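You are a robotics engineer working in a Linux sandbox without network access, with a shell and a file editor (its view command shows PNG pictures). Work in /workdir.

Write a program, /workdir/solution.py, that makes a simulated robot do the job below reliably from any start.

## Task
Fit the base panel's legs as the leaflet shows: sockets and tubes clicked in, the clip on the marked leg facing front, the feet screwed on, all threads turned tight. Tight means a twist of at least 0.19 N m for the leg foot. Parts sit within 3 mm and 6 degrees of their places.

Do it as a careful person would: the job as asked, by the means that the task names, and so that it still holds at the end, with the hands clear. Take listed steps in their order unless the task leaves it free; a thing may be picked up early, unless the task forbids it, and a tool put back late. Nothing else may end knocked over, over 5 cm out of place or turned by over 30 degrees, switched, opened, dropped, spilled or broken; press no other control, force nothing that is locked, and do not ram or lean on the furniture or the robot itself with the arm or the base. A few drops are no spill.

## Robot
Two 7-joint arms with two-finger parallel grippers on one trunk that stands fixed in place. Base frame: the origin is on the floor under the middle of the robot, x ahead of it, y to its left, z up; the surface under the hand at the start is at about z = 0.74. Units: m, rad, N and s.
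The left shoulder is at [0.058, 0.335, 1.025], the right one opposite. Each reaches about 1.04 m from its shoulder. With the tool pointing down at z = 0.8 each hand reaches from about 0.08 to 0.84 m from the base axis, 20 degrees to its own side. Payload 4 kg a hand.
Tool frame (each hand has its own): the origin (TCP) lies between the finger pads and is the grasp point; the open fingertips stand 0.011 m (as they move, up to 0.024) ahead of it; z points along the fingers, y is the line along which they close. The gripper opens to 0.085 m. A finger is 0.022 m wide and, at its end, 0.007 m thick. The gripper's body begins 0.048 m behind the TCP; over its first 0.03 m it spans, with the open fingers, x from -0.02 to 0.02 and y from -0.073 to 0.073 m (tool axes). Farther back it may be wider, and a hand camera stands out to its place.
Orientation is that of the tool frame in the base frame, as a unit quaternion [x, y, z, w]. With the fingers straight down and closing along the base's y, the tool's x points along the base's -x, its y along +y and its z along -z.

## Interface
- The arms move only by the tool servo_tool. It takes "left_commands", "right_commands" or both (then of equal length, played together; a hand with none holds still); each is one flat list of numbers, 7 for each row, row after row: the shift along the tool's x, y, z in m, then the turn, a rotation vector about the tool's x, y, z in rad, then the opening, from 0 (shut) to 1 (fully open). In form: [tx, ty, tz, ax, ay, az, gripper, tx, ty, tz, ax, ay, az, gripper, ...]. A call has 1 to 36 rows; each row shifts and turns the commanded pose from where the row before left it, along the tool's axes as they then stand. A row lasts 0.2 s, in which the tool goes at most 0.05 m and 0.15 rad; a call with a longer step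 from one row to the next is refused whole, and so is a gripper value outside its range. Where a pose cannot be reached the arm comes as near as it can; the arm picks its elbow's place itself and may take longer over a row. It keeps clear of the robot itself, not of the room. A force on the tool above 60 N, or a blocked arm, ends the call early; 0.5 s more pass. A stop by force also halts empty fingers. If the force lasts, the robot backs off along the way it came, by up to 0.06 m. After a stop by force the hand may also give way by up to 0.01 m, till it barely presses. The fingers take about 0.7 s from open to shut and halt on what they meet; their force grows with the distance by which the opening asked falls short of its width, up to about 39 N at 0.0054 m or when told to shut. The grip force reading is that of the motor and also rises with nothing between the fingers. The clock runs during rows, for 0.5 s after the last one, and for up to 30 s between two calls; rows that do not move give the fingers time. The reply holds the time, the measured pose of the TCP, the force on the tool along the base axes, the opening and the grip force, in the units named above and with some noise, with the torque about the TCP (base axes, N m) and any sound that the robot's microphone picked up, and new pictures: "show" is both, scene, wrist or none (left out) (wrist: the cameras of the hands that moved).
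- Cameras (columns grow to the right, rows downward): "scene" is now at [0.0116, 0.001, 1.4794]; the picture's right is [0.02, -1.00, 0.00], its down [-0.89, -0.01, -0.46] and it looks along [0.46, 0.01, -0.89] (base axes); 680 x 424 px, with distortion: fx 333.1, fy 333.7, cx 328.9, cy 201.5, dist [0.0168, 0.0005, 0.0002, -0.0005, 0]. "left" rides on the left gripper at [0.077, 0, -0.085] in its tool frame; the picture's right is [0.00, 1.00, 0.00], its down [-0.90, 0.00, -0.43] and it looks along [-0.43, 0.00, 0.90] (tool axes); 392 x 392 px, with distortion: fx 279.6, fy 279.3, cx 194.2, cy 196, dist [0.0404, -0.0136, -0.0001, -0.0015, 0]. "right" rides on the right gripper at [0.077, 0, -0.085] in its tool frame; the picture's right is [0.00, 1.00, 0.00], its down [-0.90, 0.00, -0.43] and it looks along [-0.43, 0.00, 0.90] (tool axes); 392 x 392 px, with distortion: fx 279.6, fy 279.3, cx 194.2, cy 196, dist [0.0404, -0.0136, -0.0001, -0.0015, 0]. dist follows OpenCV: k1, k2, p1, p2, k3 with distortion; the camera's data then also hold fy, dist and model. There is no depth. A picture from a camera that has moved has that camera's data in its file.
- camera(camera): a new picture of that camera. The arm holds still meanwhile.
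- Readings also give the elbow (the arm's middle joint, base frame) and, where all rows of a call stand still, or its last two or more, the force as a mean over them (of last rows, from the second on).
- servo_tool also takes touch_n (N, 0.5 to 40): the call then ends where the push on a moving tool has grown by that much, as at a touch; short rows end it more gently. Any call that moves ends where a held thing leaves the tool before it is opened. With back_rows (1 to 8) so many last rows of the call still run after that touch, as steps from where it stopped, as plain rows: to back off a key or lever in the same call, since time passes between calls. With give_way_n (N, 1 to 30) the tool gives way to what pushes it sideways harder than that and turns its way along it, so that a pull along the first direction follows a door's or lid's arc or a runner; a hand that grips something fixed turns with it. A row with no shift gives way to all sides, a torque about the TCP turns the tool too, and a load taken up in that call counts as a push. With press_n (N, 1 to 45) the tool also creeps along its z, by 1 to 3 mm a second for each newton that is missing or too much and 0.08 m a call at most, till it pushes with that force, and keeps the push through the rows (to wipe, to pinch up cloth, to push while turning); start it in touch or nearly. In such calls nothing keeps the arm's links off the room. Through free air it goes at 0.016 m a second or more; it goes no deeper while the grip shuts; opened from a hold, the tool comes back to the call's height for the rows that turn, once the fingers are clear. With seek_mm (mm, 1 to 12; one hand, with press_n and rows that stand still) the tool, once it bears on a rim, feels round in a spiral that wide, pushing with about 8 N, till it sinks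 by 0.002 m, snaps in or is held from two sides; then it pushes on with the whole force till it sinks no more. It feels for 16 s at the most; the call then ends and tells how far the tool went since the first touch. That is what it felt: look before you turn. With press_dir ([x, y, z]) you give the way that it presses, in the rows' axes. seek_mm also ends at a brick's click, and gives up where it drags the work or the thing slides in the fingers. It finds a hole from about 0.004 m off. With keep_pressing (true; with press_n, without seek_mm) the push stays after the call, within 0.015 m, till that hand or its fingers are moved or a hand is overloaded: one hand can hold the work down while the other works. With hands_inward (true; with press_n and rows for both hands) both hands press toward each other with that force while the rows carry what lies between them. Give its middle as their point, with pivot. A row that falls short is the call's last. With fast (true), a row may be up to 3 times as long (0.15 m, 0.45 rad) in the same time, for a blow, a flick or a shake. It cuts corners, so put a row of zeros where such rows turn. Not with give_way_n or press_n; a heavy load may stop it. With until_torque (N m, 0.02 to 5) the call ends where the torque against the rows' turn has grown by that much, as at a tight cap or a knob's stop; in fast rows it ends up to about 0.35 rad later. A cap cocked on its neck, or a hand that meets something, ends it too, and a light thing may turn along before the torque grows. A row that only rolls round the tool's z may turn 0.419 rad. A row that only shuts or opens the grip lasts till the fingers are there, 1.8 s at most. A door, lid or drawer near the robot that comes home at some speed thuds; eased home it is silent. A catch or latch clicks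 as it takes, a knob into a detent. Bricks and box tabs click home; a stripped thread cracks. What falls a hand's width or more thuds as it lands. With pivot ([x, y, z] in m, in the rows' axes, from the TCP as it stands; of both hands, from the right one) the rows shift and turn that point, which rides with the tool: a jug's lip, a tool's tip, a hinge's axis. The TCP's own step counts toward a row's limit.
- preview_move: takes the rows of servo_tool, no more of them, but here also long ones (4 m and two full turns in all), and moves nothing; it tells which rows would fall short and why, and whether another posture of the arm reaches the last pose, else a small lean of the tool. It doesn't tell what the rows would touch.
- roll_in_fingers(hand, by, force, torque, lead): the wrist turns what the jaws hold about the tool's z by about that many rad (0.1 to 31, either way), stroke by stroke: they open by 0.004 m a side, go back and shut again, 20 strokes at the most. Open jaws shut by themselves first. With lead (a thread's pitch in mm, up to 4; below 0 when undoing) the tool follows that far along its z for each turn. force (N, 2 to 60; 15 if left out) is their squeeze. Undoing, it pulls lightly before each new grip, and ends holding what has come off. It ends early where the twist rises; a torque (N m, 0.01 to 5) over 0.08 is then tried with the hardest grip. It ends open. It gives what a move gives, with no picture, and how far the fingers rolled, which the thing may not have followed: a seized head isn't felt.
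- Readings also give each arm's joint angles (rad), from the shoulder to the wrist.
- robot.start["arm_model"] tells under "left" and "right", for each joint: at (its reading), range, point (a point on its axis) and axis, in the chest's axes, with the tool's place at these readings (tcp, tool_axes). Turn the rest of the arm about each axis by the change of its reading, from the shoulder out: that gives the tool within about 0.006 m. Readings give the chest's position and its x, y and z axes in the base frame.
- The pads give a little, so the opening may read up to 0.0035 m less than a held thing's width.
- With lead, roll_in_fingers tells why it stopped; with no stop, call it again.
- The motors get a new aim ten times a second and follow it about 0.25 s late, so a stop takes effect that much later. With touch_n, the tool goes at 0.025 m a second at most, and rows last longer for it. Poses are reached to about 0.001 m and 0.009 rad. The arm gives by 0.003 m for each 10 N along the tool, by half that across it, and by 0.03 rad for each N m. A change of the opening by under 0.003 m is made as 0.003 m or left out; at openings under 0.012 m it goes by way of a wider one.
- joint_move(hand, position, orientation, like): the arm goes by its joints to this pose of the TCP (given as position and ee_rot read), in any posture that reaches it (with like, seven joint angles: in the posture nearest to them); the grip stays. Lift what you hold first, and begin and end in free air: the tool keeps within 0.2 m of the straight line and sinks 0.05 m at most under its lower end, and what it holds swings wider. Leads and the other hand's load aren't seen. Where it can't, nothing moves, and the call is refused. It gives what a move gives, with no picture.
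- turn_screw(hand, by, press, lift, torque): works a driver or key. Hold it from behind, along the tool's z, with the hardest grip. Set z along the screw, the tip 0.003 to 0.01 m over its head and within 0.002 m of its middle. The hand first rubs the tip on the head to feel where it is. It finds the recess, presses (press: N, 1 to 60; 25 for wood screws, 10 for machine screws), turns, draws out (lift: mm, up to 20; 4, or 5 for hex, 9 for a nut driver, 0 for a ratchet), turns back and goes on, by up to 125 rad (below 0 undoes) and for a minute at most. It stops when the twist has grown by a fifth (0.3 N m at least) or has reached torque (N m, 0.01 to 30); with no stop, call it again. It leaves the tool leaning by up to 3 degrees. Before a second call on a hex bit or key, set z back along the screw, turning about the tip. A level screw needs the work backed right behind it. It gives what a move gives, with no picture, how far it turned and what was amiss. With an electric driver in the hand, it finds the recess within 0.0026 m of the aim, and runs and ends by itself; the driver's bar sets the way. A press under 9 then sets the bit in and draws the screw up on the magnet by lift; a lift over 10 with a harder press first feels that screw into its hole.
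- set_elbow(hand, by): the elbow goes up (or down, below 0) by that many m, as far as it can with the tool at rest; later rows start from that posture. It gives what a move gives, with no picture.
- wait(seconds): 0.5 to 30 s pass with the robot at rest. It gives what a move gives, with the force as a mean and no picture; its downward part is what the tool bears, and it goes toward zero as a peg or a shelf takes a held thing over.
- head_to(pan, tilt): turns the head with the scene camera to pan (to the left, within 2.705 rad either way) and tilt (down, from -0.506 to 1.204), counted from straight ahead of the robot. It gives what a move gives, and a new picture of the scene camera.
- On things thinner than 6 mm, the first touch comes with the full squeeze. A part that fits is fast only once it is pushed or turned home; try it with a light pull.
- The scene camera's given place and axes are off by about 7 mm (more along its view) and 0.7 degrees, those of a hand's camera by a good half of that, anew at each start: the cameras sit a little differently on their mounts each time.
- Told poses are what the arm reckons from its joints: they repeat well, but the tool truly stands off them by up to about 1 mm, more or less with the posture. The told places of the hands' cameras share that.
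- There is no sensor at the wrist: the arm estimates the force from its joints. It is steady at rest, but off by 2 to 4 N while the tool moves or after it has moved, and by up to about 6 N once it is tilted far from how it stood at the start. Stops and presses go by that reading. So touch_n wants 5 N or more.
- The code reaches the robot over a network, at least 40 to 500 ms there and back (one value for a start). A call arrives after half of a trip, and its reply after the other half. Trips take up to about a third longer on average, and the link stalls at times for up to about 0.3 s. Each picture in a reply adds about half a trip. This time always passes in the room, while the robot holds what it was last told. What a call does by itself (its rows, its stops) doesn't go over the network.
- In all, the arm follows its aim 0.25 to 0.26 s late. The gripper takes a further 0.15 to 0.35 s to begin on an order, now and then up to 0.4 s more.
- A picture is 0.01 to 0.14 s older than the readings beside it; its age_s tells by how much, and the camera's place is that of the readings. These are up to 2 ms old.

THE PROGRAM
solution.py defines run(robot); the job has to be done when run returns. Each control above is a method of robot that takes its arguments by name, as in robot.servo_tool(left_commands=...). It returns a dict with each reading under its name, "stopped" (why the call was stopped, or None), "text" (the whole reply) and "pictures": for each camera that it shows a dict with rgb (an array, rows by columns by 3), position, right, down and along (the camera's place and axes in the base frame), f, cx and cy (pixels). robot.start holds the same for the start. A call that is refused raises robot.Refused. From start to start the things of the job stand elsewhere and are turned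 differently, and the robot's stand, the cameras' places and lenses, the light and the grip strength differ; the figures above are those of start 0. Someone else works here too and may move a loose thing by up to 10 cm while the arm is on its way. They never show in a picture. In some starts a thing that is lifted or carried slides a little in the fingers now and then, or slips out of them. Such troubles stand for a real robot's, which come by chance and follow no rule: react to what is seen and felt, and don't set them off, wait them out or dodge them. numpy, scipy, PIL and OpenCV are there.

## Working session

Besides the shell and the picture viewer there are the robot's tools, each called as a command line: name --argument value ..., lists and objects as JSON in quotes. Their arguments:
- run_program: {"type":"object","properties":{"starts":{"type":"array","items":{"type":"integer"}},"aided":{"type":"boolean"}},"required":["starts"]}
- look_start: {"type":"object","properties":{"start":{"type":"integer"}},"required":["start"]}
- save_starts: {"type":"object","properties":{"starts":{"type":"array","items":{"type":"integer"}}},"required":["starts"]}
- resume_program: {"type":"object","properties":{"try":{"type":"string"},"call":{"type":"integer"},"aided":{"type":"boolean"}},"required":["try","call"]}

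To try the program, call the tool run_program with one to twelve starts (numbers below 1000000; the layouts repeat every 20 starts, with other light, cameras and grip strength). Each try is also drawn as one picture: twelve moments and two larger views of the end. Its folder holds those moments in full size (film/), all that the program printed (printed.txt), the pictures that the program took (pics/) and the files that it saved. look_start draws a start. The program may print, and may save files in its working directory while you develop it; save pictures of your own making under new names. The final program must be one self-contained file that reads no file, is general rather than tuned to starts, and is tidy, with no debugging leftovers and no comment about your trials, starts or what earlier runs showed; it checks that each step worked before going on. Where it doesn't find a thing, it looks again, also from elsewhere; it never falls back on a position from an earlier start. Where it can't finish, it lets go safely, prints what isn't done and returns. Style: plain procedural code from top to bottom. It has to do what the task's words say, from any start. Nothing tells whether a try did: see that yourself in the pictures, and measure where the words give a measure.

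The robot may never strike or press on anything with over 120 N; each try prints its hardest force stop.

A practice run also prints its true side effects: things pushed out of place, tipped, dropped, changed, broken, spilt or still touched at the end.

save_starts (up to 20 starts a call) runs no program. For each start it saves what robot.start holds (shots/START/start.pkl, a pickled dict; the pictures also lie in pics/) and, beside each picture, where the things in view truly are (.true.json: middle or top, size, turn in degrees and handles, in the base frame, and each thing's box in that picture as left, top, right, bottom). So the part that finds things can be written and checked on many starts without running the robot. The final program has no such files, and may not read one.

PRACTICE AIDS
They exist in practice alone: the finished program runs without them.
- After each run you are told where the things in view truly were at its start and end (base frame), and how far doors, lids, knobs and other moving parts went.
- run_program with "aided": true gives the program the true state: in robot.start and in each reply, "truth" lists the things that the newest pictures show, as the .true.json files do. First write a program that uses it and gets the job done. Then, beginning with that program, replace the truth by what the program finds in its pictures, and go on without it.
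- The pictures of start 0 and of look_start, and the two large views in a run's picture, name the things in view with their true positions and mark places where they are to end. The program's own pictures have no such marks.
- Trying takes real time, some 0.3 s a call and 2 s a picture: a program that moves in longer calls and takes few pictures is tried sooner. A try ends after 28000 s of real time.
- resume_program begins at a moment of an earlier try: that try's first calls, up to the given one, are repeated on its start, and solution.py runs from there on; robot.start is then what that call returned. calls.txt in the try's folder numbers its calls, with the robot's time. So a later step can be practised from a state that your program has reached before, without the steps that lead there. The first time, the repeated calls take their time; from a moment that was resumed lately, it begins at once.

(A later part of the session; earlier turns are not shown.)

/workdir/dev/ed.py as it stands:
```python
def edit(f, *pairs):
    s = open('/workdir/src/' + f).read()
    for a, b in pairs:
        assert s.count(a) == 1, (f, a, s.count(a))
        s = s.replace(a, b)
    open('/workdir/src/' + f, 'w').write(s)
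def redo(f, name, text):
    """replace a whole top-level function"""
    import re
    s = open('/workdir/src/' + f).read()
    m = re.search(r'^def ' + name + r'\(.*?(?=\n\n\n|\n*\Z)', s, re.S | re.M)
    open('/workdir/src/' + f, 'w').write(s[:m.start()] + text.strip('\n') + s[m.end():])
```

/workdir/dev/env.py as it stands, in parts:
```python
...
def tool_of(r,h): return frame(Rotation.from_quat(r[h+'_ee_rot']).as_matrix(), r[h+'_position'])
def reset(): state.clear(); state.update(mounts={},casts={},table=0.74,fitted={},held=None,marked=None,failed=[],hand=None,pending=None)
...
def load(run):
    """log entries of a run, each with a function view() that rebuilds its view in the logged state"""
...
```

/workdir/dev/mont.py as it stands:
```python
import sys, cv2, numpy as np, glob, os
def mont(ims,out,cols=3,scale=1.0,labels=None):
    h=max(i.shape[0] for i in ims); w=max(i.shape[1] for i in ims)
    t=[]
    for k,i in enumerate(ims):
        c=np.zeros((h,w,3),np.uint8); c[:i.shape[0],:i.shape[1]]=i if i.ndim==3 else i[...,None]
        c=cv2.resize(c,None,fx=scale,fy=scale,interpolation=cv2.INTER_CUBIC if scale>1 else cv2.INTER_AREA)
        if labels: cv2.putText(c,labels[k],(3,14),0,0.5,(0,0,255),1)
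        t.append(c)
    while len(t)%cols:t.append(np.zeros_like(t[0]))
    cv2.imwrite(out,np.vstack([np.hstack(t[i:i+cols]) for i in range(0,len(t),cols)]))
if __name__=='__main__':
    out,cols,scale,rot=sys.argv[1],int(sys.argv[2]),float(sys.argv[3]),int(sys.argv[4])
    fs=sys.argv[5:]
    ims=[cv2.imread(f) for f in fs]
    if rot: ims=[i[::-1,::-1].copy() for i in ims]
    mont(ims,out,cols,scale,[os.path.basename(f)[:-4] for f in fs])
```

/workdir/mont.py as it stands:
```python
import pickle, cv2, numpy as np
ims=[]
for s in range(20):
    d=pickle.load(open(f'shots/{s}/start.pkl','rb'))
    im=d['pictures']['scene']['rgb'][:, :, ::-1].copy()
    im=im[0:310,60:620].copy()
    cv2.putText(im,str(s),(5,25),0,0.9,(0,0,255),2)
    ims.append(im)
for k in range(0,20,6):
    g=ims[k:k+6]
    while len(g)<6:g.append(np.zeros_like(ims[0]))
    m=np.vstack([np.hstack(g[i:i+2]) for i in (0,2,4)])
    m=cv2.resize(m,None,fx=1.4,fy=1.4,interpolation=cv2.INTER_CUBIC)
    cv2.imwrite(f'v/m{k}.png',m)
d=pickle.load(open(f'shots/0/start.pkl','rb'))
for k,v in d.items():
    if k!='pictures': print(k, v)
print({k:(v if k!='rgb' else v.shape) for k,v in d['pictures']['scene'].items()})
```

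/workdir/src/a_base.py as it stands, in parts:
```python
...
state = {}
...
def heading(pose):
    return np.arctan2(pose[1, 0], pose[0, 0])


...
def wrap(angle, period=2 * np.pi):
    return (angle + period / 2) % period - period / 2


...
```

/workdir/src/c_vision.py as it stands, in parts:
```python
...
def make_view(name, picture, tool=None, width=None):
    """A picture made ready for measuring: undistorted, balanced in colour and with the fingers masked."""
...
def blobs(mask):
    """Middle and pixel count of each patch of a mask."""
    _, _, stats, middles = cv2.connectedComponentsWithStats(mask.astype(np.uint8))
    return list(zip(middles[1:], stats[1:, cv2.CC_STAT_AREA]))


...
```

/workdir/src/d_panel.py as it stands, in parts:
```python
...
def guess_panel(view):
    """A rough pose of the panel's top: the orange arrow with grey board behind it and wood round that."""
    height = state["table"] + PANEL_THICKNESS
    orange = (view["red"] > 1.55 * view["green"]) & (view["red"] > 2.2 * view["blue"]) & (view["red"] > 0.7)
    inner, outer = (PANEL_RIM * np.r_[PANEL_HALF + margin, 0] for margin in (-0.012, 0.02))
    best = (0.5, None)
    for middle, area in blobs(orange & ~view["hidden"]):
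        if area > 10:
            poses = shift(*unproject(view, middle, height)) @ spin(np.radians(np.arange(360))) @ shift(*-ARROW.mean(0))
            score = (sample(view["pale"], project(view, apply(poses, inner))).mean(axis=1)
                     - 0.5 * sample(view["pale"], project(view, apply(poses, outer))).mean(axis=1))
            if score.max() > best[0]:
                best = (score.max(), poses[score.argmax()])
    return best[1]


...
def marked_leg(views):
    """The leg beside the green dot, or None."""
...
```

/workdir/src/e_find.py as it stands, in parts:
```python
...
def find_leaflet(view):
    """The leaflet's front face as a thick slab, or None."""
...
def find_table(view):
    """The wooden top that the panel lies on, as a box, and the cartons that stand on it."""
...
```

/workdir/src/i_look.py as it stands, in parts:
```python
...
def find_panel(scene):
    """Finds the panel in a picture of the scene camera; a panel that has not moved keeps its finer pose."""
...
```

save_starts --starts '[338,339,340,341,342,343,344,345,346,347,348,349,350,351,352,353,354,355,356,357]'

```text
shots/338: start.pkl, pics/000_scene.true.json, pics/000_right.true.json, pics/000_left.true.json
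shots/339: start.pkl, pics/000_scene.true.json, pics/000_right.true.json, pics/000_left.true.json
shots/340: start.pkl, pics/000_scene.true.json, pics/000_right.true.json, pics/000_left.true.json
shots/341: start.pkl, pics/000_scene.true.json, pics/000_right.true.json, pics/000_left.true.json
shots/342: start.pkl, pics/000_scene.true.json, pics/000_right.true.json, pics/000_left.true.json
shots/343: start.pkl, pics/000_scene.true.json, pics/000_right.true.json, pics/000_left.true.json
shots/344: start.pkl, pics/000_scene.true.json, pics/000_right.true.json, pics/000_left.true.json
shots/345: start.pkl, pics/000_scene.true.json, pics/000_right.true.json, pics/000_left.true.json
shots/346: start.pkl, pics/000_scene.true.json, pics/000_right.true.json, pics/000_left.true.json
shots/347: start.pkl, pics/000_scene.true.json, pics/000_right.true.json, pics/000_left.true.json
shots/348: start.pkl, pics/000_scene.true.json, pics/000_right.true.json, pics/000_left.true.json
shots/349: start.pkl, pics/000_scene.true.json, pics/000_right.true.json, pics/000_left.true.json
shots/350: start.pkl, pics/000_scene.true.json, pics/000_right.true.json, pics/000_left.true.json
shots/351: start.pkl, pics/000_scene.true.json, pics/000_right.true.json, pics/000_left.true.json
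shots/352: start.pkl, pics/000_scene.true.json, pics/000_right.true.json, pics/000_left.true.json
shots/353: start.pkl, pics/000_scene.true.json, pics/000_right.true.json, pics/000_left.true.json
shots/354: start.pkl, pics/000_scene.true.json, pics/000_right.true.json, pics/000_left.true.json
shots/355: start.pkl, pics/000_scene.true.json, pics/000_right.true.json, pics/000_left.true.json
shots/356: start.pkl, pics/000_scene.true.json, pics/000_right.true.json, pics/000_left.true.json
shots/357: start.pkl, pics/000_scene.true.json, pics/000_right.true.json, pics/000_left.true.json
```

save_starts --starts '[358,359,360,361,362,363,364,365,366,367,368,369,370,371,372,373,374,375,376,377]'

```text
shots/358: start.pkl, pics/000_scene.true.json, pics/000_right.true.json, pics/000_left.true.json
shots/359: start.pkl, pics/000_scene.true.json, pics/000_right.true.json, pics/000_left.true.json
shots/360: start.pkl, pics/000_scene.true.json, pics/000_right.true.json, pics/000_left.true.json
shots/361: start.pkl, pics/000_scene.true.json, pics/000_right.true.json, pics/000_left.true.json
shots/362: start.pkl, pics/000_scene.true.json, pics/000_right.true.json, pics/000_left.true.json
shots/363: start.pkl, pics/000_scene.true.json, pics/000_right.true.json, pics/000_left.true.json
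shots/364: start.pkl, pics/000_scene.true.json, pics/000_right.true.json, pics/000_left.true.json
shots/365: start.pkl, pics/000_scene.true.json, pics/000_right.true.json, pics/000_left.true.json
shots/366: start.pkl, pics/000_scene.true.json, pics/000_right.true.json, pics/000_left.true.json
shots/367: start.pkl, pics/000_scene.true.json, pics/000_right.true.json, pics/000_left.true.json
shots/368: start.pkl, pics/000_scene.true.json, pics/000_right.true.json, pics/000_left.true.json
shots/369: start.pkl, pics/000_scene.true.json, pics/000_right.true.json, pics/000_left.true.json
shots/370: start.pkl, pics/000_scene.true.json, pics/000_right.true.json, pics/000_left.true.json
shots/371: start.pkl, pics/000_scene.true.json, pics/000_right.true.json, pics/000_left.true.json
shots/372: start.pkl, pics/000_scene.true.json, pics/000_right.true.json, pics/000_left.true.json
shots/373: start.pkl, pics/000_scene.true.json, pics/000_right.true.json, pics/000_left.true.json
shots/374: start.pkl, pics/000_scene.true.json, pics/000_right.true.json, pics/000_left.true.json
shots/375: start.pkl, pics/000_scene.true.json, pics/000_right.true.json, pics/000_left.true.json
shots/376: start.pkl, pics/000_scene.true.json, pics/000_right.true.json, pics/000_left.true.json
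shots/377: start.pkl, pics/000_scene.true.json, pics/000_right.true.json, pics/000_left.true.json
```

save_starts --starts '[378,379,380,381,382,383,384,385,386,387,388,389,390,391,392,393,394,395,396,397]'

```text
shots/378: start.pkl, pics/000_scene.true.json, pics/000_right.true.json, pics/000_left.true.json
shots/379: start.pkl, pics/000_scene.true.json, pics/000_right.true.json, pics/000_left.true.json
shots/380: start.pkl, pics/000_scene.true.json, pics/000_right.true.json, pics/000_left.true.json
shots/381: start.pkl, pics/000_scene.true.json, pics/000_right.true.json, pics/000_left.true.json
shots/382: start.pkl, pics/000_scene.true.json, pics/000_right.true.json, pics/000_left.true.json
shots/383: start.pkl, pics/000_scene.true.json, pics/000_right.true.json, pics/000_left.true.json
shots/384: start.pkl, pics/000_scene.true.json, pics/000_right.true.json, pics/000_left.true.json
shots/385: start.pkl, pics/000_scene.true.json, pics/000_right.true.json, pics/000_left.true.json
shots/386: start.pkl, pics/000_scene.true.json, pics/000_right.true.json, pics/000_left.true.json
shots/387: start.pkl, pics/000_scene.true.json, pics/000_right.true.json, pics/000_left.true.json
shots/388: start.pkl, pics/000_scene.true.json, pics/000_right.true.json, pics/000_left.true.json
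shots/389: start.pkl, pics/000_scene.true.json, pics/000_right.true.json, pics/000_left.true.json
shots/390: start.pkl, pics/000_scene.true.json, pics/000_right.true.json, pics/000_left.true.json
shots/391: start.pkl, pics/000_scene.true.json, pics/000_right.true.json, pics/000_left.true.json
shots/392: start.pkl, pics/000_scene.true.json, pics/000_right.true.json, pics/000_left.true.json
shots/393: start.pkl, pics/000_scene.true.json, pics/000_right.true.json, pics/000_left.true.json
shots/394: start.pkl, pics/000_scene.true.json, pics/000_right.true.json, pics/000_left.true.json
shots/395: start.pkl, pics/000_scene.true.json, pics/000_right.true.json, pics/000_left.true.json
shots/396: start.pkl, pics/000_scene.true.json, pics/000_right.true.json, pics/000_left.true.json
shots/397: start.pkl, pics/000_scene.true.json, pics/000_right.true.json, pics/000_left.true.json
```

save_starts --starts '[398,399,400,401,402,403,404,405,406,407,408,409,410,411,412,413,414,415,416,417]'

```text
shots/398: start.pkl, pics/000_scene.true.json, pics/000_right.true.json, pics/000_left.true.json
shots/399: start.pkl, pics/000_scene.true.json, pics/000_right.true.json, pics/000_left.true.json
shots/400: start.pkl, pics/000_scene.true.json, pics/000_right.true.json, pics/000_left.true.json
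shots/401: start.pkl, pics/000_scene.true.json, pics/000_right.true.json, pics/000_left.true.json
shots/402: start.pkl, pics/000_scene.true.json, pics/000_right.true.json, pics/000_left.true.json
shots/403: start.pkl, pics/000_scene.true.json, pics/000_right.true.json, pics/000_left.true.json
shots/404: start.pkl, pics/000_scene.true.json, pics/000_right.true.json, pics/000_left.true.json
shots/405: start.pkl, pics/000_scene.true.json, pics/000_right.true.json, pics/000_left.true.json
shots/406: start.pkl, pics/000_scene.true.json, pics/000_right.true.json, pics/000_left.true.json
shots/407: start.pkl, pics/000_scene.true.json, pics/000_right.true.json, pics/000_left.true.json
shots/408: start.pkl, pics/000_scene.true.json, pics/000_right.true.json, pics/000_left.true.json
shots/409: start.pkl, pics/000_scene.true.json, pics/000_right.true.json, pics/000_left.true.json
shots/410: start.pkl, pics/000_scene.true.json, pics/000_right.true.json, pics/000_left.true.json
shots/411: start.pkl, pics/000_scene.true.json, pics/000_right.true.json, pics/000_left.true.json
shots/412: start.pkl, pics/000_scene.true.json, pics/000_right.true.json, pics/000_left.true.json
shots/413: start.pkl, pics/000_scene.true.json, pics/000_right.true.json, pics/000_left.true.json
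shots/414: start.pkl, pics/000_scene.true.json, pics/000_right.true.json, pics/000_left.true.json
shots/415: start.pkl, pics/000_scene.true.json, pics/000_right.true.json, pics/000_left.true.json
shots/416: start.pkl, pics/000_scene.true.json, pics/000_right.true.json, pics/000_left.true.json
shots/417: start.pkl, pics/000_scene.true.json, pics/000_right.true.json, pics/000_left.true.json
```

save_starts --starts '[418,419,420,421,422,423,424,425,426,427,428,429,430,431,432,433,434,435,436,437]'

```text
shots/418: start.pkl, pics/000_scene.true.json, pics/000_right.true.json, pics/000_left.true.json
shots/419: start.pkl, pics/000_scene.true.json, pics/000_right.true.json, pics/000_left.true.json
shots/420: start.pkl, pics/000_scene.true.json, pics/000_right.true.json, pics/000_left.true.json
shots/421: start.pkl, pics/000_scene.true.json, pics/000_right.true.json, pics/000_left.true.json
shots/422: start.pkl, pics/000_scene.true.json, pics/000_right.true.json, pics/000_left.true.json
shots/423: start.pkl, pics/000_scene.true.json, pics/000_right.true.json, pics/000_left.true.json
shots/424: start.pkl, pics/000_scene.true.json, pics/000_right.true.json, pics/000_left.true.json
shots/425: start.pkl, pics/000_scene.true.json, pics/000_right.true.json, pics/000_left.true.json
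shots/426: start.pkl, pics/000_scene.true.json, pics/000_right.true.json, pics/000_left.true.json
shots/427: start.pkl, pics/000_scene.true.json, pics/000_right.true.json, pics/000_left.true.json
shots/428: start.pkl, pics/000_scene.true.json, pics/000_right.true.json, pics/000_left.true.json
shots/429: start.pkl, pics/000_scene.true.json, pics/000_right.true.json, pics/000_left.true.json
shots/430: start.pkl, pics/000_scene.true.json, pics/000_right.true.json, pics/000_left.true.json
shots/431: start.pkl, pics/000_scene.true.json, pics/000_right.true.json, pics/000_left.true.json
shots/432: start.pkl, pics/000_scene.true.json, pics/000_right.true.json, pics/000_left.true.json
shots/433: start.pkl, pics/000_scene.true.json, pics/000_right.true.json, pics/000_left.true.json
shots/434: start.pkl, pics/000_scene.true.json, pics/000_right.true.json, pics/000_left.true.json
shots/435: start.pkl, pics/000_scene.true.json, pics/000_right.true.json, pics/000_left.true.json
shots/436: start.pkl, pics/000_scene.true.json, pics/000_right.true.json, pics/000_left.true.json
shots/437: start.pkl, pics/000_scene.true.json, pics/000_right.true.json, pics/000_left.true.json
```

save_starts --starts '[438,439,440,441,442,443,444,445,446,447,448,449,450,451,452,453,454,455,456,457]'

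```text
shots/438: start.pkl, pics/000_scene.true.json, pics/000_right.true.json, pics/000_left.true.json
shots/439: start.pkl, pics/000_scene.true.json, pics/000_right.true.json, pics/000_left.true.json
shots/440: start.pkl, pics/000_scene.true.json, pics/000_right.true.json, pics/000_left.true.json
shots/441: start.pkl, pics/000_scene.true.json, pics/000_right.true.json, pics/000_left.true.json
shots/442: start.pkl, pics/000_scene.true.json, pics/000_right.true.json, pics/000_left.true.json
shots/443: start.pkl, pics/000_scene.true.json, pics/000_right.true.json, pics/000_left.true.json
shots/444: start.pkl, pics/000_scene.true.json, pics/000_right.true.json, pics/000_left.true.json
shots/445: start.pkl, pics/000_scene.true.json, pics/000_right.true.json, pics/000_left.true.json
shots/446: start.pkl, pics/000_scene.true.json, pics/000_right.true.json, pics/000_left.true.json
shots/447: start.pkl, pics/000_scene.true.json, pics/000_right.true.json, pics/000_left.true.json
shots/448: start.pkl, pics/000_scene.true.json, pics/000_right.true.json, pics/000_left.true.json
shots/449: start.pkl, pics/000_scene.true.json, pics/000_right.true.json, pics/000_left.true.json
shots/450: start.pkl, pics/000_scene.true.json, pics/000_right.true.json, pics/000_left.true.json
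shots/451: start.pkl, pics/000_scene.true.json, pics/000_right.true.json, pics/000_left.true.json
shots/452: start.pkl, pics/000_scene.true.json, pics/000_right.true.json, pics/000_left.true.json
shots/453: start.pkl, pics/000_scene.true.json, pics/000_right.true.json, pics/000_left.true.json
shots/454: start.pkl, pics/000_scene.true.json, pics/000_right.true.json, pics/000_left.true.json
shots/455: start.pkl, pics/000_scene.true.json, pics/000_right.true.json, pics/000_left.true.json
shots/456: start.pkl, pics/000_scene.true.json, pics/000_right.true.json, pics/000_left.true.json
shots/457: start.pkl, pics/000_scene.true.json, pics/000_right.true.json, pics/000_left.true.json
```

save_starts --starts '[458,459,460,461,462,463,464,465,466,467,468,469,470,471,472,473,474,475,476,477]'

```text
shots/458: start.pkl, pics/000_scene.true.json, pics/000_right.true.json, pics/000_left.true.json
shots/459: start.pkl, pics/000_scene.true.json, pics/000_right.true.json, pics/000_left.true.json
shots/460: start.pkl, pics/000_scene.true.json, pics/000_right.true.json, pics/000_left.true.json
shots/461: start.pkl, pics/000_scene.true.json, pics/000_right.true.json, pics/000_left.true.json
shots/462: start.pkl, pics/000_scene.true.json, pics/000_right.true.json, pics/000_left.true.json
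shots/463: start.pkl, pics/000_scene.true.json, pics/000_right.true.json, pics/000_left.true.json
shots/464: start.pkl, pics/000_scene.true.json, pics/000_right.true.json, pics/000_left.true.json
shots/465: start.pkl, pics/000_scene.true.json, pics/000_right.true.json, pics/000_left.true.json
shots/466: start.pkl, pics/000_scene.true.json, pics/000_right.true.json, pics/000_left.true.json
shots/467: start.pkl, pics/000_scene.true.json, pics/000_right.true.json, pics/000_left.true.json
shots/468: start.pkl, pics/000_scene.true.json, pics/000_right.true.json, pics/000_left.true.json
shots/469: start.pkl, pics/000_scene.true.json, pics/000_right.true.json, pics/000_left.true.json
shots/470: start.pkl, pics/000_scene.true.json, pics/000_right.true.json, pics/000_left.true.json
shots/471: start.pkl, pics/000_scene.true.json, pics/000_right.true.json, pics/000_left.true.json
shots/472: start.pkl, pics/000_scene.true.json, pics/000_right.true.json, pics/000_left.true.json
shots/473: start.pkl, pics/000_scene.true.json, pics/000_right.true.json, pics/000_left.true.json
shots/474: start.pkl, pics/000_scene.true.json, pics/000_right.true.json, pics/000_left.true.json
shots/475: start.pkl, pics/000_scene.true.json, pics/000_right.true.json, pics/000_left.true.json
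shots/476: start.pkl, pics/000_scene.true.json, pics/000_right.true.json, pics/000_left.true.json
shots/477: start.pkl, pics/000_scene.true.json, pics/000_right.true.json, pics/000_left.true.json
```

save_starts --starts '[478,479,480,481,482,483,484,485,486,487,488,489,490,491,492,493,494,495,496,497]'

```text
shots/478: start.pkl, pics/000_scene.true.json, pics/000_right.true.json, pics/000_left.true.json
shots/479: start.pkl, pics/000_scene.true.json, pics/000_right.true.json, pics/000_left.true.json
shots/480: start.pkl, pics/000_scene.true.json, pics/000_right.true.json, pics/000_left.true.json
shots/481: start.pkl, pics/000_scene.true.json, pics/000_right.true.json, pics/000_left.true.json
shots/482: start.pkl, pics/000_scene.true.json, pics/000_right.true.json, pics/000_left.true.json
shots/483: start.pkl, pics/000_scene.true.json, pics/000_right.true.json, pics/000_left.true.json
shots/484: start.pkl, pics/000_scene.true.json, pics/000_right.true.json, pics/000_left.true.json
shots/485: start.pkl, pics/000_scene.true.json, pics/000_right.true.json, pics/000_left.true.json
shots/486: start.pkl, pics/000_scene.true.json, pics/000_right.true.json, pics/000_left.true.json
shots/487: start.pkl, pics/000_scene.true.json, pics/000_right.true.json, pics/000_left.true.json
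shots/488: start.pkl, pics/000_scene.true.json, pics/000_right.true.json, pics/000_left.true.json
shots/489: start.pkl, pics/000_scene.true.json, pics/000_right.true.json, pics/000_left.true.json
shots/490: start.pkl, pics/000_scene.true.json, pics/000_right.true.json, pics/000_left.true.json
shots/491: start.pkl, pics/000_scene.true.json, pics/000_right.true.json, pics/000_left.true.json
shots/492: start.pkl, pics/000_scene.true.json, pics/000_right.true.json, pics/000_left.true.json
shots/493: start.pkl, pics/000_scene.true.json, pics/000_right.true.json, pics/000_left.true.json
shots/494: start.pkl, pics/000_scene.true.json, pics/000_right.true.json, pics/000_left.true.json
shots/495: start.pkl, pics/000_scene.true.json, pics/000_right.true.json, pics/000_left.true.json
shots/496: start.pkl, pics/000_scene.true.json, pics/000_right.true.json, pics/000_left.true.json
shots/497: start.pkl, pics/000_scene.true.json, pics/000_right.true.json, pics/000_left.true.json
```

```bash
cd /workdir; cat > dev/t_exp.py <<'E'
exec(open('/workdir/dev/env.py').read())
S=sorted(int(s) for s in os.listdir('/workdir/shots'))
R=[]
for s in S:
    st=pickle.load(open(f'/workdir/shots/{s}/start.pkl','rb'))
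    row=[s]
    for c in ('scene','left','right'):
        im=st['pictures'][c]['rgb']; reset()
        v=make_view(c,st['pictures'][c],*(() if c=='scene' else (tool_of(st,c),st[c+'_grip_width'])))
        row+=[(im.max(axis=2)>=250).mean(),np.percentile(im[...,0],85),*state['casts'][c][1:]]
    R.append(row)
R=np.array(R); np.save('/workdir/dev/expo.npy',R)
for k,n in enumerate(['clip','p85','g','b']*3):
    o=np.argsort(R[:,k+1]); print(['scene','left','right'][k//4],n,np.percentile(R[:,k+1],[0,2,10,50,90,98,100]).round(2),'lo',R[o[:3],0].astype(int),'hi',R[o[-5:],0].astype(int))
o=np.argsort(R[:,1]); o2=np.argsort(R[:,2])
ims=[cv2.imread(f'/workdir/shots/{int(s)}/pics/000_scene.png') for s in list(R[o[-4:],0])+list(R[o2[:2],0])]
cv2.imwrite('/workdir/v/expo.png',cv2.resize(np.vstack([np.hstack(ims[:3]),np.hstack(ims[3:])]),None,fx=.85,fy=.85,interpolation=cv2.INTER_AREA))
E
OPENBLAS_NUM_THREADS=1 python dev/t_exp.py
```

```text
scene clip [0.   0.   0.   0.   0.01 0.08 0.25] lo [ 3  5 12] hi [372 465 316 207 208]
scene p85 [145.   156.   163.9  185.   215.1  234.24 255.  ] lo [432 417 480] hi [372 403 465 207 208]
scene g [0.87 0.9  0.92 0.96 1.01 1.03 1.05] lo [331 433 484] hi [318 306 478 208 424]
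scene b [0.75 0.79 0.82 0.9  0.98 1.03 1.05] lo [433  16 400] hi [455 306 318 443 327]
left clip [0.   0.   0.   0.   0.01 0.03 0.18] lo [3 2 6] hi [316 403 429 374 485]
left p85 [132.  139.  154.9 177.  211.1 236.  253. ] lo [302 368 359] hi [429 483 403 374 485]
left g [0.84 0.9  0.93 0.97 1.01 1.03 1.05] lo [402 490   0] hi [480 395 397 311 467]
left b [0.73 0.78 0.81 0.9  0.98 1.01 1.05] lo [402 359 424] hi [306 352  19 431 311]
right clip [0.   0.   0.   0.   0.01 0.05 0.71] lo [3 2 5] hi [359 400 388 450 306]
right p85 [115.   139.   155.   176.   207.1  227.62 255.  ] lo [305 467 368] hi [463 400 388 450 306]
right g [0.84 0.88 0.92 0.96 1.   1.05 1.1 ] lo [ 11 466 367] hi [311 408 468 375 306]
right b [0.69 0.75 0.81 0.88 0.98 1.05 1.11] lo [466 333  11] hi [408 311 375 468 306]
```

View /workdir/v/expo.png

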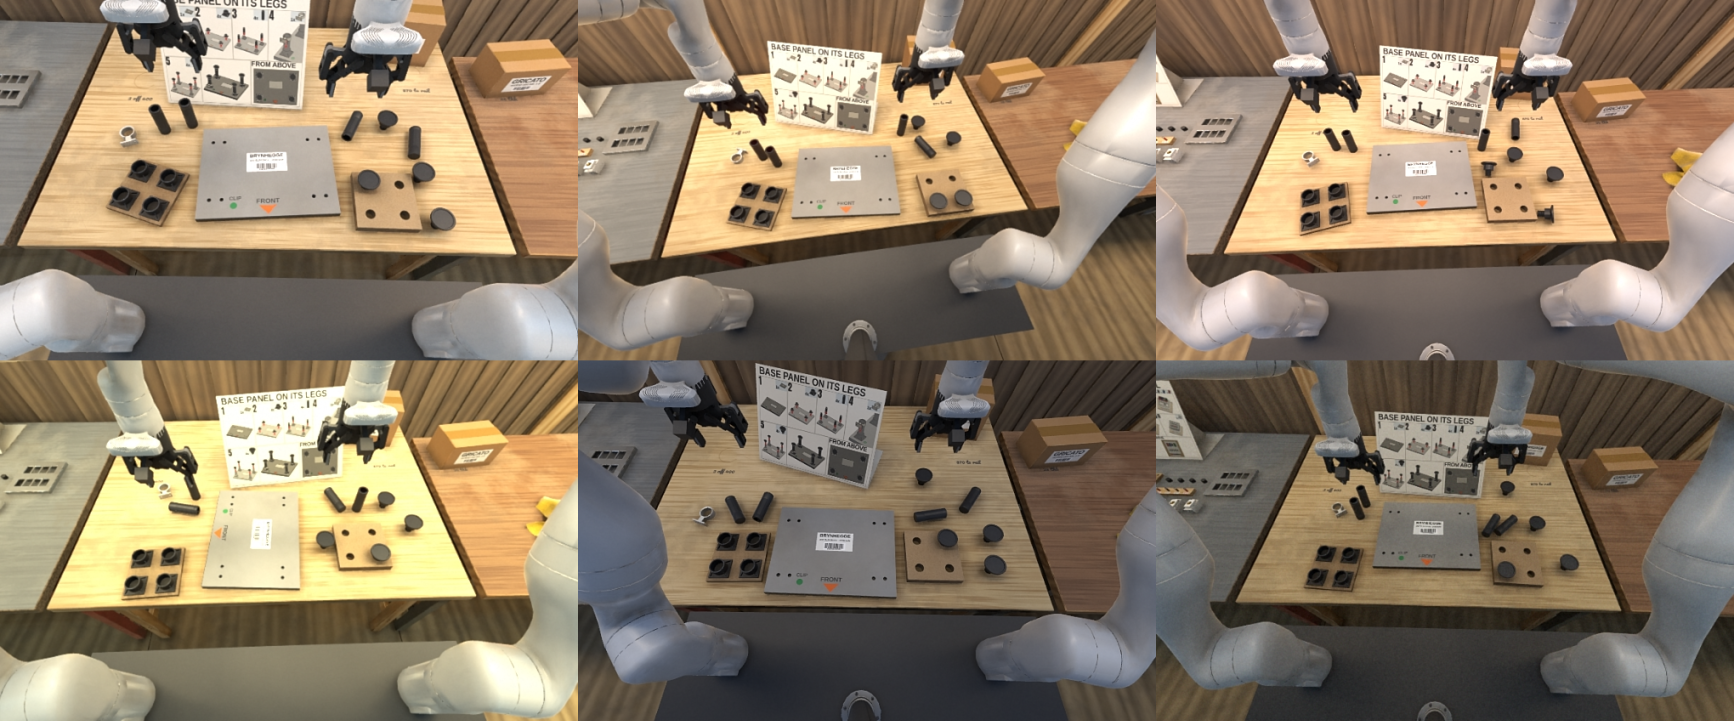

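```bash
cd /workdir && cat > dev/t_lay.py <<'E'
exec(open('/workdir/dev/env.py').read())
cols=[]
for s,c in ((306,'right'),(485,'left'),(450,'right'),(374,'left'),(305,'right'),(208,'scene')):
    st=pickle.load(open(f'/workdir/shots/{s}/start.pkl','rb')); reset()
    v=make_view(c,st['pictures'][c],*(() if c=='scene' else (tool_of(st,c),st[c+'_grip_width'])))
    raw=st['pictures'][c]['rgb'][...,::-1]
    lay=np.uint8(np.dstack([v['pale'],v['pale'],v['dark']])*255)
    im=np.vstack([raw,lay]); cols.append(cv2.resize(im,(int(im.shape[1]*540/im.shape[0]),540),interpolation=cv2.INTER_AREA)); print(s,c,state['casts'][c])
cv2.imwrite('/workdir/v/lay.png',np.hstack(cols))
E
OPENBLAS_NUM_THREADS=1 python dev/t_lay.py; grep -n '"red"\|"green"\|"blue"\|"pale"' src/*.py | cut -c1-170
```

```text
306 right [1.     1.0975 1.1107]
485 left [1.     0.9324 0.7953]
450 right [1.     0.9766 0.918 ]
374 left [1.     0.9853 0.898 ]
305 right [1.     0.9414 0.8403]
208 scene [1.     1.0335 0.8428]
src/b_shapes.py:25:TINT = {"socket": "dark", "tube": "dark", "clip": "pale", "foot": "dark"}  # the picture layer that each part fills
src/b_shapes.py:53:        return [("pale", SOLIDS[kind])]
src/c_vision.py:36:    view.update({"red": red, "green": green, "blue": blue, "dark": dark,
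src/c_vision.py:37:                 "pale": ramp((blue + 0.03) / (red + 0.03), 0.74, 0.9) * (1 - dark),
src/d_panel.py:6:    orange = (view["red"] > 1.55 * view["green"]) & (view["red"] > 2.2 * view["blue"]) & (view["red"] > 0.7)
src/d_panel.py:12:            score = (sample(view["pale"], project(view, apply(poses, inner))).mean(axis=1)
src/d_panel.py:13:                     - 0.5 * sample(view["pale"], project(view, apply(poses, outer))).mean(axis=1))
src/d_panel.py:56:        green = (view["green"] > 1.3 * view["red"]) & (view["green"] > 1.2 * view["blue"]) & (view["green"] > 0.4)
src/e_find.py:18:    pale = view["pale"] * ~silhouette(view, [box_solid(panel_box())], panel_box()["pose"], 2)
src/e_find.py:36:    top = top_view(clear_of_furniture(view), state["table"], cell, ("red", "green", "blue"))
src/e_find.py:38:    warm = (top["blue"] < 0.78 * top["red"]) & (top["red"] > 0.35) & ~top["hidden"]
src/e_find.py:48:    wood = np.vstack([patch for patch in areas(warm & (top["green"] > 0.81 * top["red"]) & (top["red"] > 0.6), 4)
src/e_find.py:52:    cardboard = warm & (top["green"] < 0.79 * top["red"]) & on_table & (places[..., 0] > 0.65)
src/e_find.py:61:    top = top_view(masked(clear_of_furniture(view), parts_mask(view, known_parts(), 2)), height, cell, ("red",))
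src/e_find.py:62:    hollow = (top["red"] < 0.68 * cv2.medianBlur(np.uint8(np.clip(top["red"], 0, 2) * 100), 25) / 100) & ~top["hidden"]
src/e_find.py:270:        inside = np.concatenate([(view["dark"] + glare * view["pale"])[~widen(~silhouette(view, SOLIDS[kind], pose), 2)
```

View /workdir/v/lay.png

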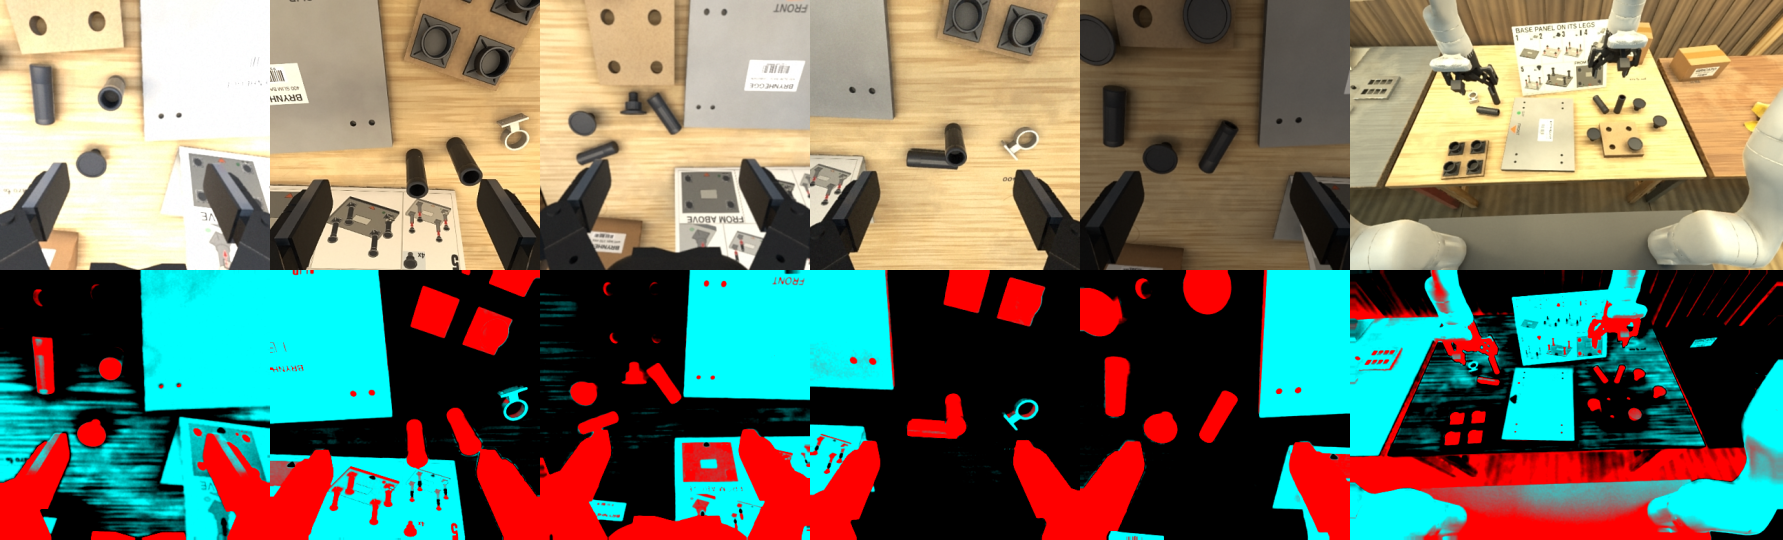

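```bash
cd /workdir/dev && python - <<'E'
from ed import *
edit('d_panel.py',
('''    orange = (view["red"] > 1.55 * view["green"]) & (view["red"] > 2.2 * view["blue"]) & (view["red"] > 0.7)
''','''    orange = view["red"] / np.maximum(np.maximum(view["green"], 1.42 * view["blue"]), 0.45) * ~view["hidden"]
'''),
('''    for middle, area in blobs(orange & ~view["hidden"]):
''','''    for middle, area in blobs(orange > 1.55) + blobs(orange > 1.25):  # a very bright picture washes the arrow out
'''))
E
cat > t_scene.py <<'E'
exec(open('/workdir/dev/env.py').read())
S=sorted(int(s) for s in os.listdir('/workdir/shots'))[int(sys.argv[1])::2]
for s in S:
    st=pickle.load(open(f'/workdir/shots/{s}/start.pkl','rb')); reset()
    state.update(panel=None,top=None,furniture=[],boards=[],loose=[])
    T=json.load(open(f'/workdir/shots/{s}/pics/000_scene.true.json'))['things']; P=[t for t in T if 'panel' in t['name']][0]
    v=make_view('scene',st['pictures']['scene']); t=time.time()
    find_panel(v); t=time.time()-t
    if state['panel'] is None: print(s,'NO PANEL'); continue
    e=norm(state['panel'][:2,3]-P['centre'][:2]); a=np.degrees(wrap(heading(state['panel'])-np.radians(P['yaw'])))
    m=marked_leg([v]); lf=find_leaflet(v); state['furniture']=[lf] if lf else []
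    top,cart=find_table(v); lo,hi=top['pose'][:2,3]-top['half'][:2],top['pose'][:2,3]+top['half'][:2]
    print(s,s%20,'BAD' if e>.035 or abs(a)>4 else '',f'{e:.3f} {a:.1f}','leg',m,'leaf',lf is not None,lo.round(2),hi.round(2),len(cart),f'{t:.1f}s')
E
(OPENBLAS_NUM_THREADS=1 python t_scene.py 0 > /tmp/a0.txt 2>&1 & OPENBLAS_NUM_THREADS=1 python t_scene.py 1 > /tmp/a1.txt 2>&1; wait); cat /tmp/a[01].txt | wc -l; cat /tmp/a[01].txt | grep "BAD\|NO PANEL\|None\|False\|Error\|^20[78]"; cat /tmp/a[01].txt | awk '{print $NF}' | sort -n | tail -2; cat /tmp/a[01].txt | grep -o "leg [0-9]" | sort | uniq -c; cat /tmp/a[01].txt | head -4
```

```text
220
207 7  0.003 0.2 leg 2 leaf True [ 0.24 -0.57] [1.   0.63] 1 0.1s
208 8  0.006 0.1 leg 2 leaf True [ 0.29 -0.57] [1.   0.64] 0 0.1s
0.1s
0.2s
    220 leg 2
0 0  0.011 0.5 leg 2 leaf True [ 0.2  -0.51] [1.   0.68] 1 0.1s
2 2  0.011 0.1 leg 2 leaf True [ 0.19 -0.56] [0.93 0.63] 0 0.1s
4 4  0.020 -0.6 leg 2 leaf True [ 0.17 -0.7 ] [1.   0.49] 0 0.1s
6 6  0.006 0.2 leg 2 leaf True [ 0.23 -0.58] [1.   0.62] 0 0.1s
```

View /workdir/runs/057_start216/film.png

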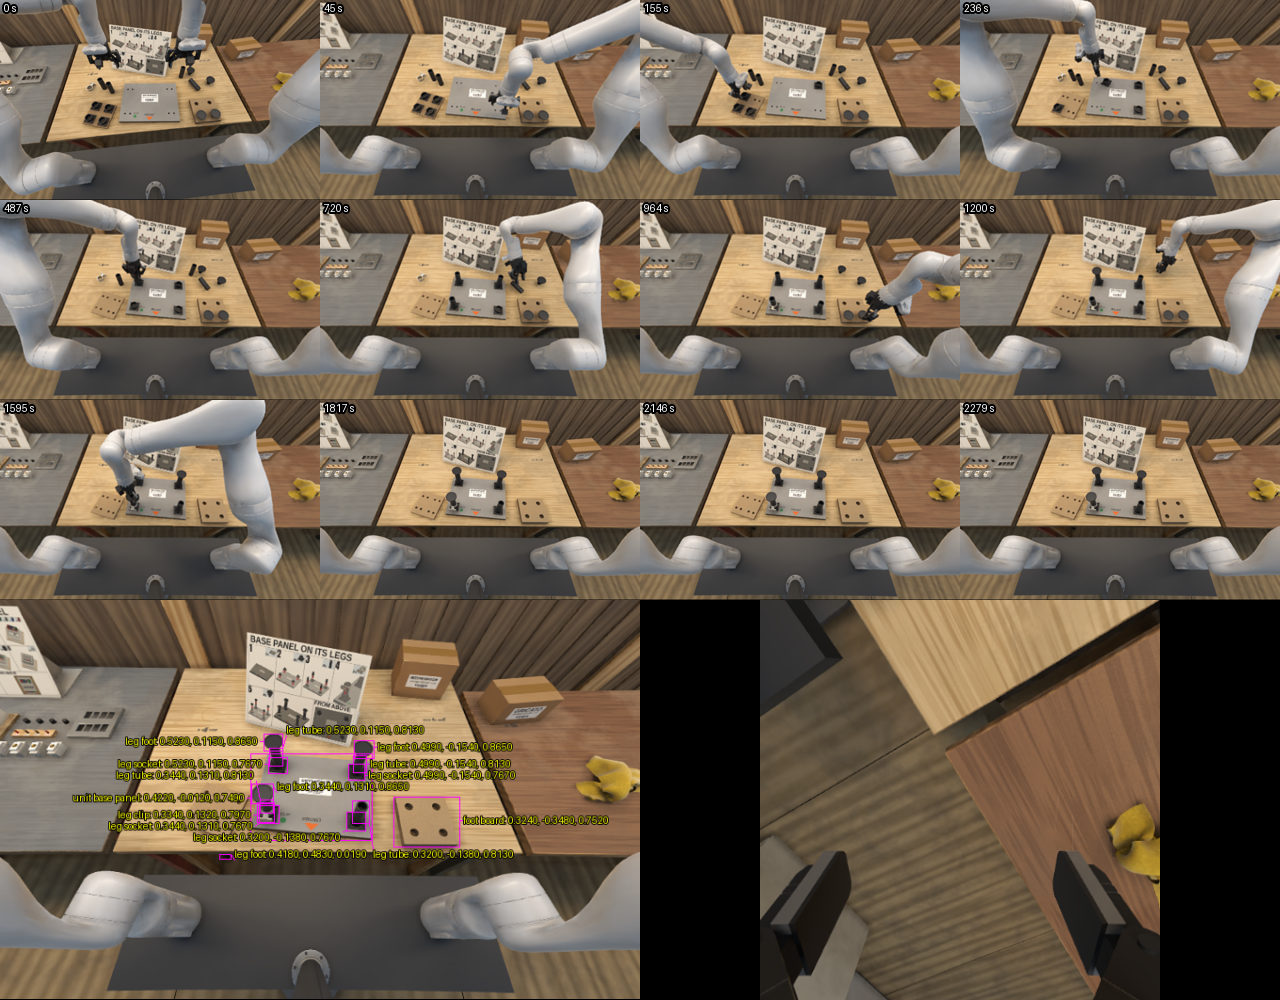

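```bash
cd /workdir/runs/057_start216 && ls; cat pics/$(ls pics | grep json | sed -n 50p) | tr -d ' \n' | cut -c1-500; echo; ls pics | grep png | sort -n | awk '{printf "%s ", $0}' | sed 's/.png//g; s/_right/r/g; s/_left/l/g; s/_scene/S/g' | cut -c1-1500; grep -c camera calls.txt; ls pics | grep -c png
```

```text
calls.txt
film
film.png
pics
printed.txt
solution.py
{"position":[0.586,0.1327,1.0058],"right":[-0.8644,-0.5028,-0.0],"down":[-0.4361,0.7496,0.4978],"along":[-0.2502,0.4304,-0.8673],"f":279.6,"cx":194.2,"cy":196.0,"fy":279.3,"dist":[0.0404,-0.0136,-0.0001,-0.0015,0],"model":"radial","age_s":0.091}

000l 000r 000S 007S 008S 012r 015r 017r 020r 022r 025r 031l 034l 037l 040l 042l 045l 048l 050l 059l 061l 072l 075l 077l 085l 088l 097l 100l 102l 110l 118S 122l 125l 128l 130l 133l 135l 143l 145l 153l 155l 164l 167l 169l 177l 179l 189l 191l 195l 197l 199l 201l 205l 207l 209l 212l 214l 221l 224l 233l 236l 238l 245l 247l 256l 261r 264r 271r 273r 283r 285r 287r 298S 301r 304r 306r 309r 311r 313r 321r 328r 330r 338r 340r 348r 354l 357l 359l 361l 364l 366l 373l 375l 379l 384l 389S 393l 403l 409r 412r 414r 416r 418r 421r 423r 425r 428r 430r 437r 439r 476r 478r 480r 488r 490r 537r 539r 541r 548r 550r 557r 559r 562r 565r 569S 572l 574l 576l 578l 580l 582l 587r 589r 591r 593r 595r 597r 599r 601r 609r 611r 618r 663r 668S 671l 673l 675l 677l 679l 681l 686r 688r 690r 692r 694r 696r 700S 703l 705l 707l 709l 711l 713l 718r 720r 722r 724r 726r 728r 732S 735l 737l 739l 741l 743l 745l 750r 752r 754r 756r 758r 760r 764S 767l 769l 771l 773l 775l 777l 782r 784r 786r 788r 790r 792r 796S 799l 801l 803l 805l 807l 809l 814r 816r 818r 820r 822r 824r 828S 831l 833l 835l 837l 839l 841l 846r 848r 850r 852r 854r 856r 860S 863l 865l 867l 869l 871l 873l 878r 880r 882r 884r 886r 888r 892S 895l 897l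 899l 901l 903l 905l 910r 912r 914r 916r 918r 920r 924S 927l 929l 931l 933l 935l 937l 942r 944r 946r 948r 950r 952r 
256
260
```

```bash
cd /workdir && P=runs/057_start216/pics; python dev/mont.py v/m216.png 5 0.95 0 $P/{537,539,541,548,550,557,559,562,565}_right.png; python - <<'E'
import json
for n in (537,539,541,548,550,557,559):
    j=json.load(open(f'/workdir/runs/057_start216/pics/{n}_right.json')); print(n,j['position'],j['along'])
E
awk '$1>=515 && $1<=545' runs/057_start216/calls.txt | tr '\n' ';'
```

```text
537 [0.5735, -0.1358, 1.0647] [-0.4139, -0.1052, -0.9042]
539 [0.3474, -0.3024, 0.9639] [-0.2949, -0.4043, -0.8658]
541 [0.3552, -0.3326, 0.9296] [-0.4695, -0.3786, -0.7977]
548 [0.3545, -0.3325, 0.9306] [-0.4694, -0.3746, -0.7996]
550 [0.3925, 0.1709, 1.0092] [-0.464, -0.3911, -0.7948]
557 [0.4032, 0.1804, 1.0606] [-0.3277, -0.2817, -0.9018]
559 [0.3566, 0.2564, 1.051] [-0.0496, -0.5718, -0.8189]
515 1440.5 s servo_tool;516 1440.7 s camera;517 1444.2 s servo_tool;518 1444.5 s camera;519 1447.6 s servo_tool;520 1447.8 s camera;521 1451.8 s servo_tool;522 1452.0 s camera;523 1455.3 s servo_tool;524 1455.5 s camera;525 1458.8 s servo_tool;526 1459.0 s camera;527 1463.8 s servo_tool;528 1466.3 s joint_move;529 1468.8 s joint_move;530 1471.9 s servo_tool;531 1472.2 s camera;532 1475.7 s servo_tool;533 1476.0 s camera;534 1479.1 s servo_tool;535 1479.3 s camera;536 1483.2 s servo_tool;537 1483.4 s camera;538 1486.8 s servo_tool;539 1487.1 s camera;540 1490.4 s servo_tool;541 1490.6 s camera;542 1495.7 s servo_tool;543 1496.0 s camera;544 1501.6 s servo_tool;545 1501.8 s camera;
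```

View /workdir/v/m216.png

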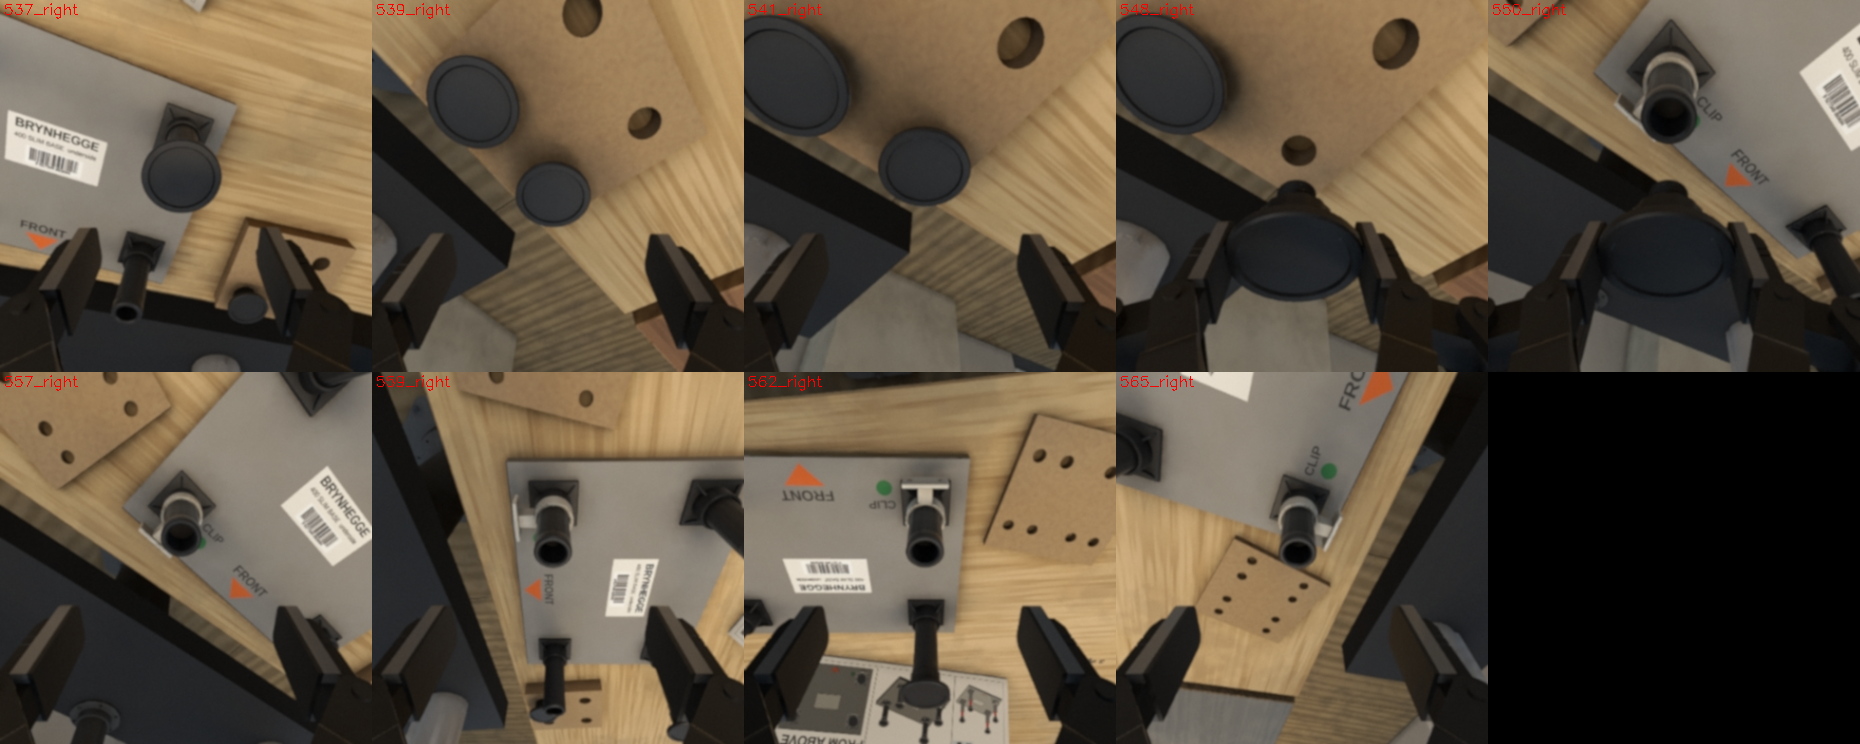

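```bash
cd /workdir && python - <<'E'
import os
pics=sorted([f for f in os.listdir('runs/057_start216/pics') if f.endswith('png')],key=lambda f:int(f.split('_')[0]))[4:]
L=[l.split() for l in open('runs/057_start216/calls.txt')]
cams=[l for l in L if l[-1]=='camera']
for c,p in zip(cams,pics):
    if 535<int(p.split('_')[0])<560: print(c,p)
    if p.startswith('550'): n=int(c[0])
print(L[n-1:n+8])
E
cat > solution.py <<'E'
import numpy as np
def run(robot):
    def rep(r,tag):
        print(tag,{k[6:]:np.round(r[k],4).tolist() for k in ('right_position','right_ee_rot','right_ft_force','right_grip_width') if k in r},r.get('stopped'))
    def cam():
        r=robot.camera(camera='right')
        print([(t['name'][4:],np.round(t['centre'],4).tolist(),t['tilt']) for t in r['truth'] if t['name'] in('leg foot','leg tube') and np.hypot(t['centre'][0]-.344,t['centre'][1]-.131)<.1])
    rep(robot.start,'start'); cam()
    rep(robot.servo_tool(right_commands=[0,0,0,0,0,0,0.072/0.085]),'open'); cam()
    robot.wait(seconds=1); cam()
E
```

```text
['482', '1363.7', 's', 'camera'] 537_right.png
['484', '1369.6', 's', 'camera'] 539_right.png
['486', '1372.7', 's', 'camera'] 541_right.png
['493', '1383.2', 's', 'camera'] 548_right.png
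['495', '1389.6', 's', 'camera'] 550_right.png
['502', '1403.6', 's', 'camera'] 557_right.png
['504', '1407.3', 's', 'camera'] 559_right.png
[['495', '1389.6', 's', 'camera'], ['496', '1392.6', 's', 'servo_tool'], ['497', '1393.8', 's', 'servo_tool'], ['498', '1396.7', 's', 'servo_tool'], ['499', '1398.1', 's', 'servo_tool'], ['500', '1399.6', 's', 'servo_tool'], ['501', '1403.4', 's', 'servo_tool'], ['502', '1403.6', 's', 'camera'], ['503', '1407.0', 's', 'servo_tool']]
```

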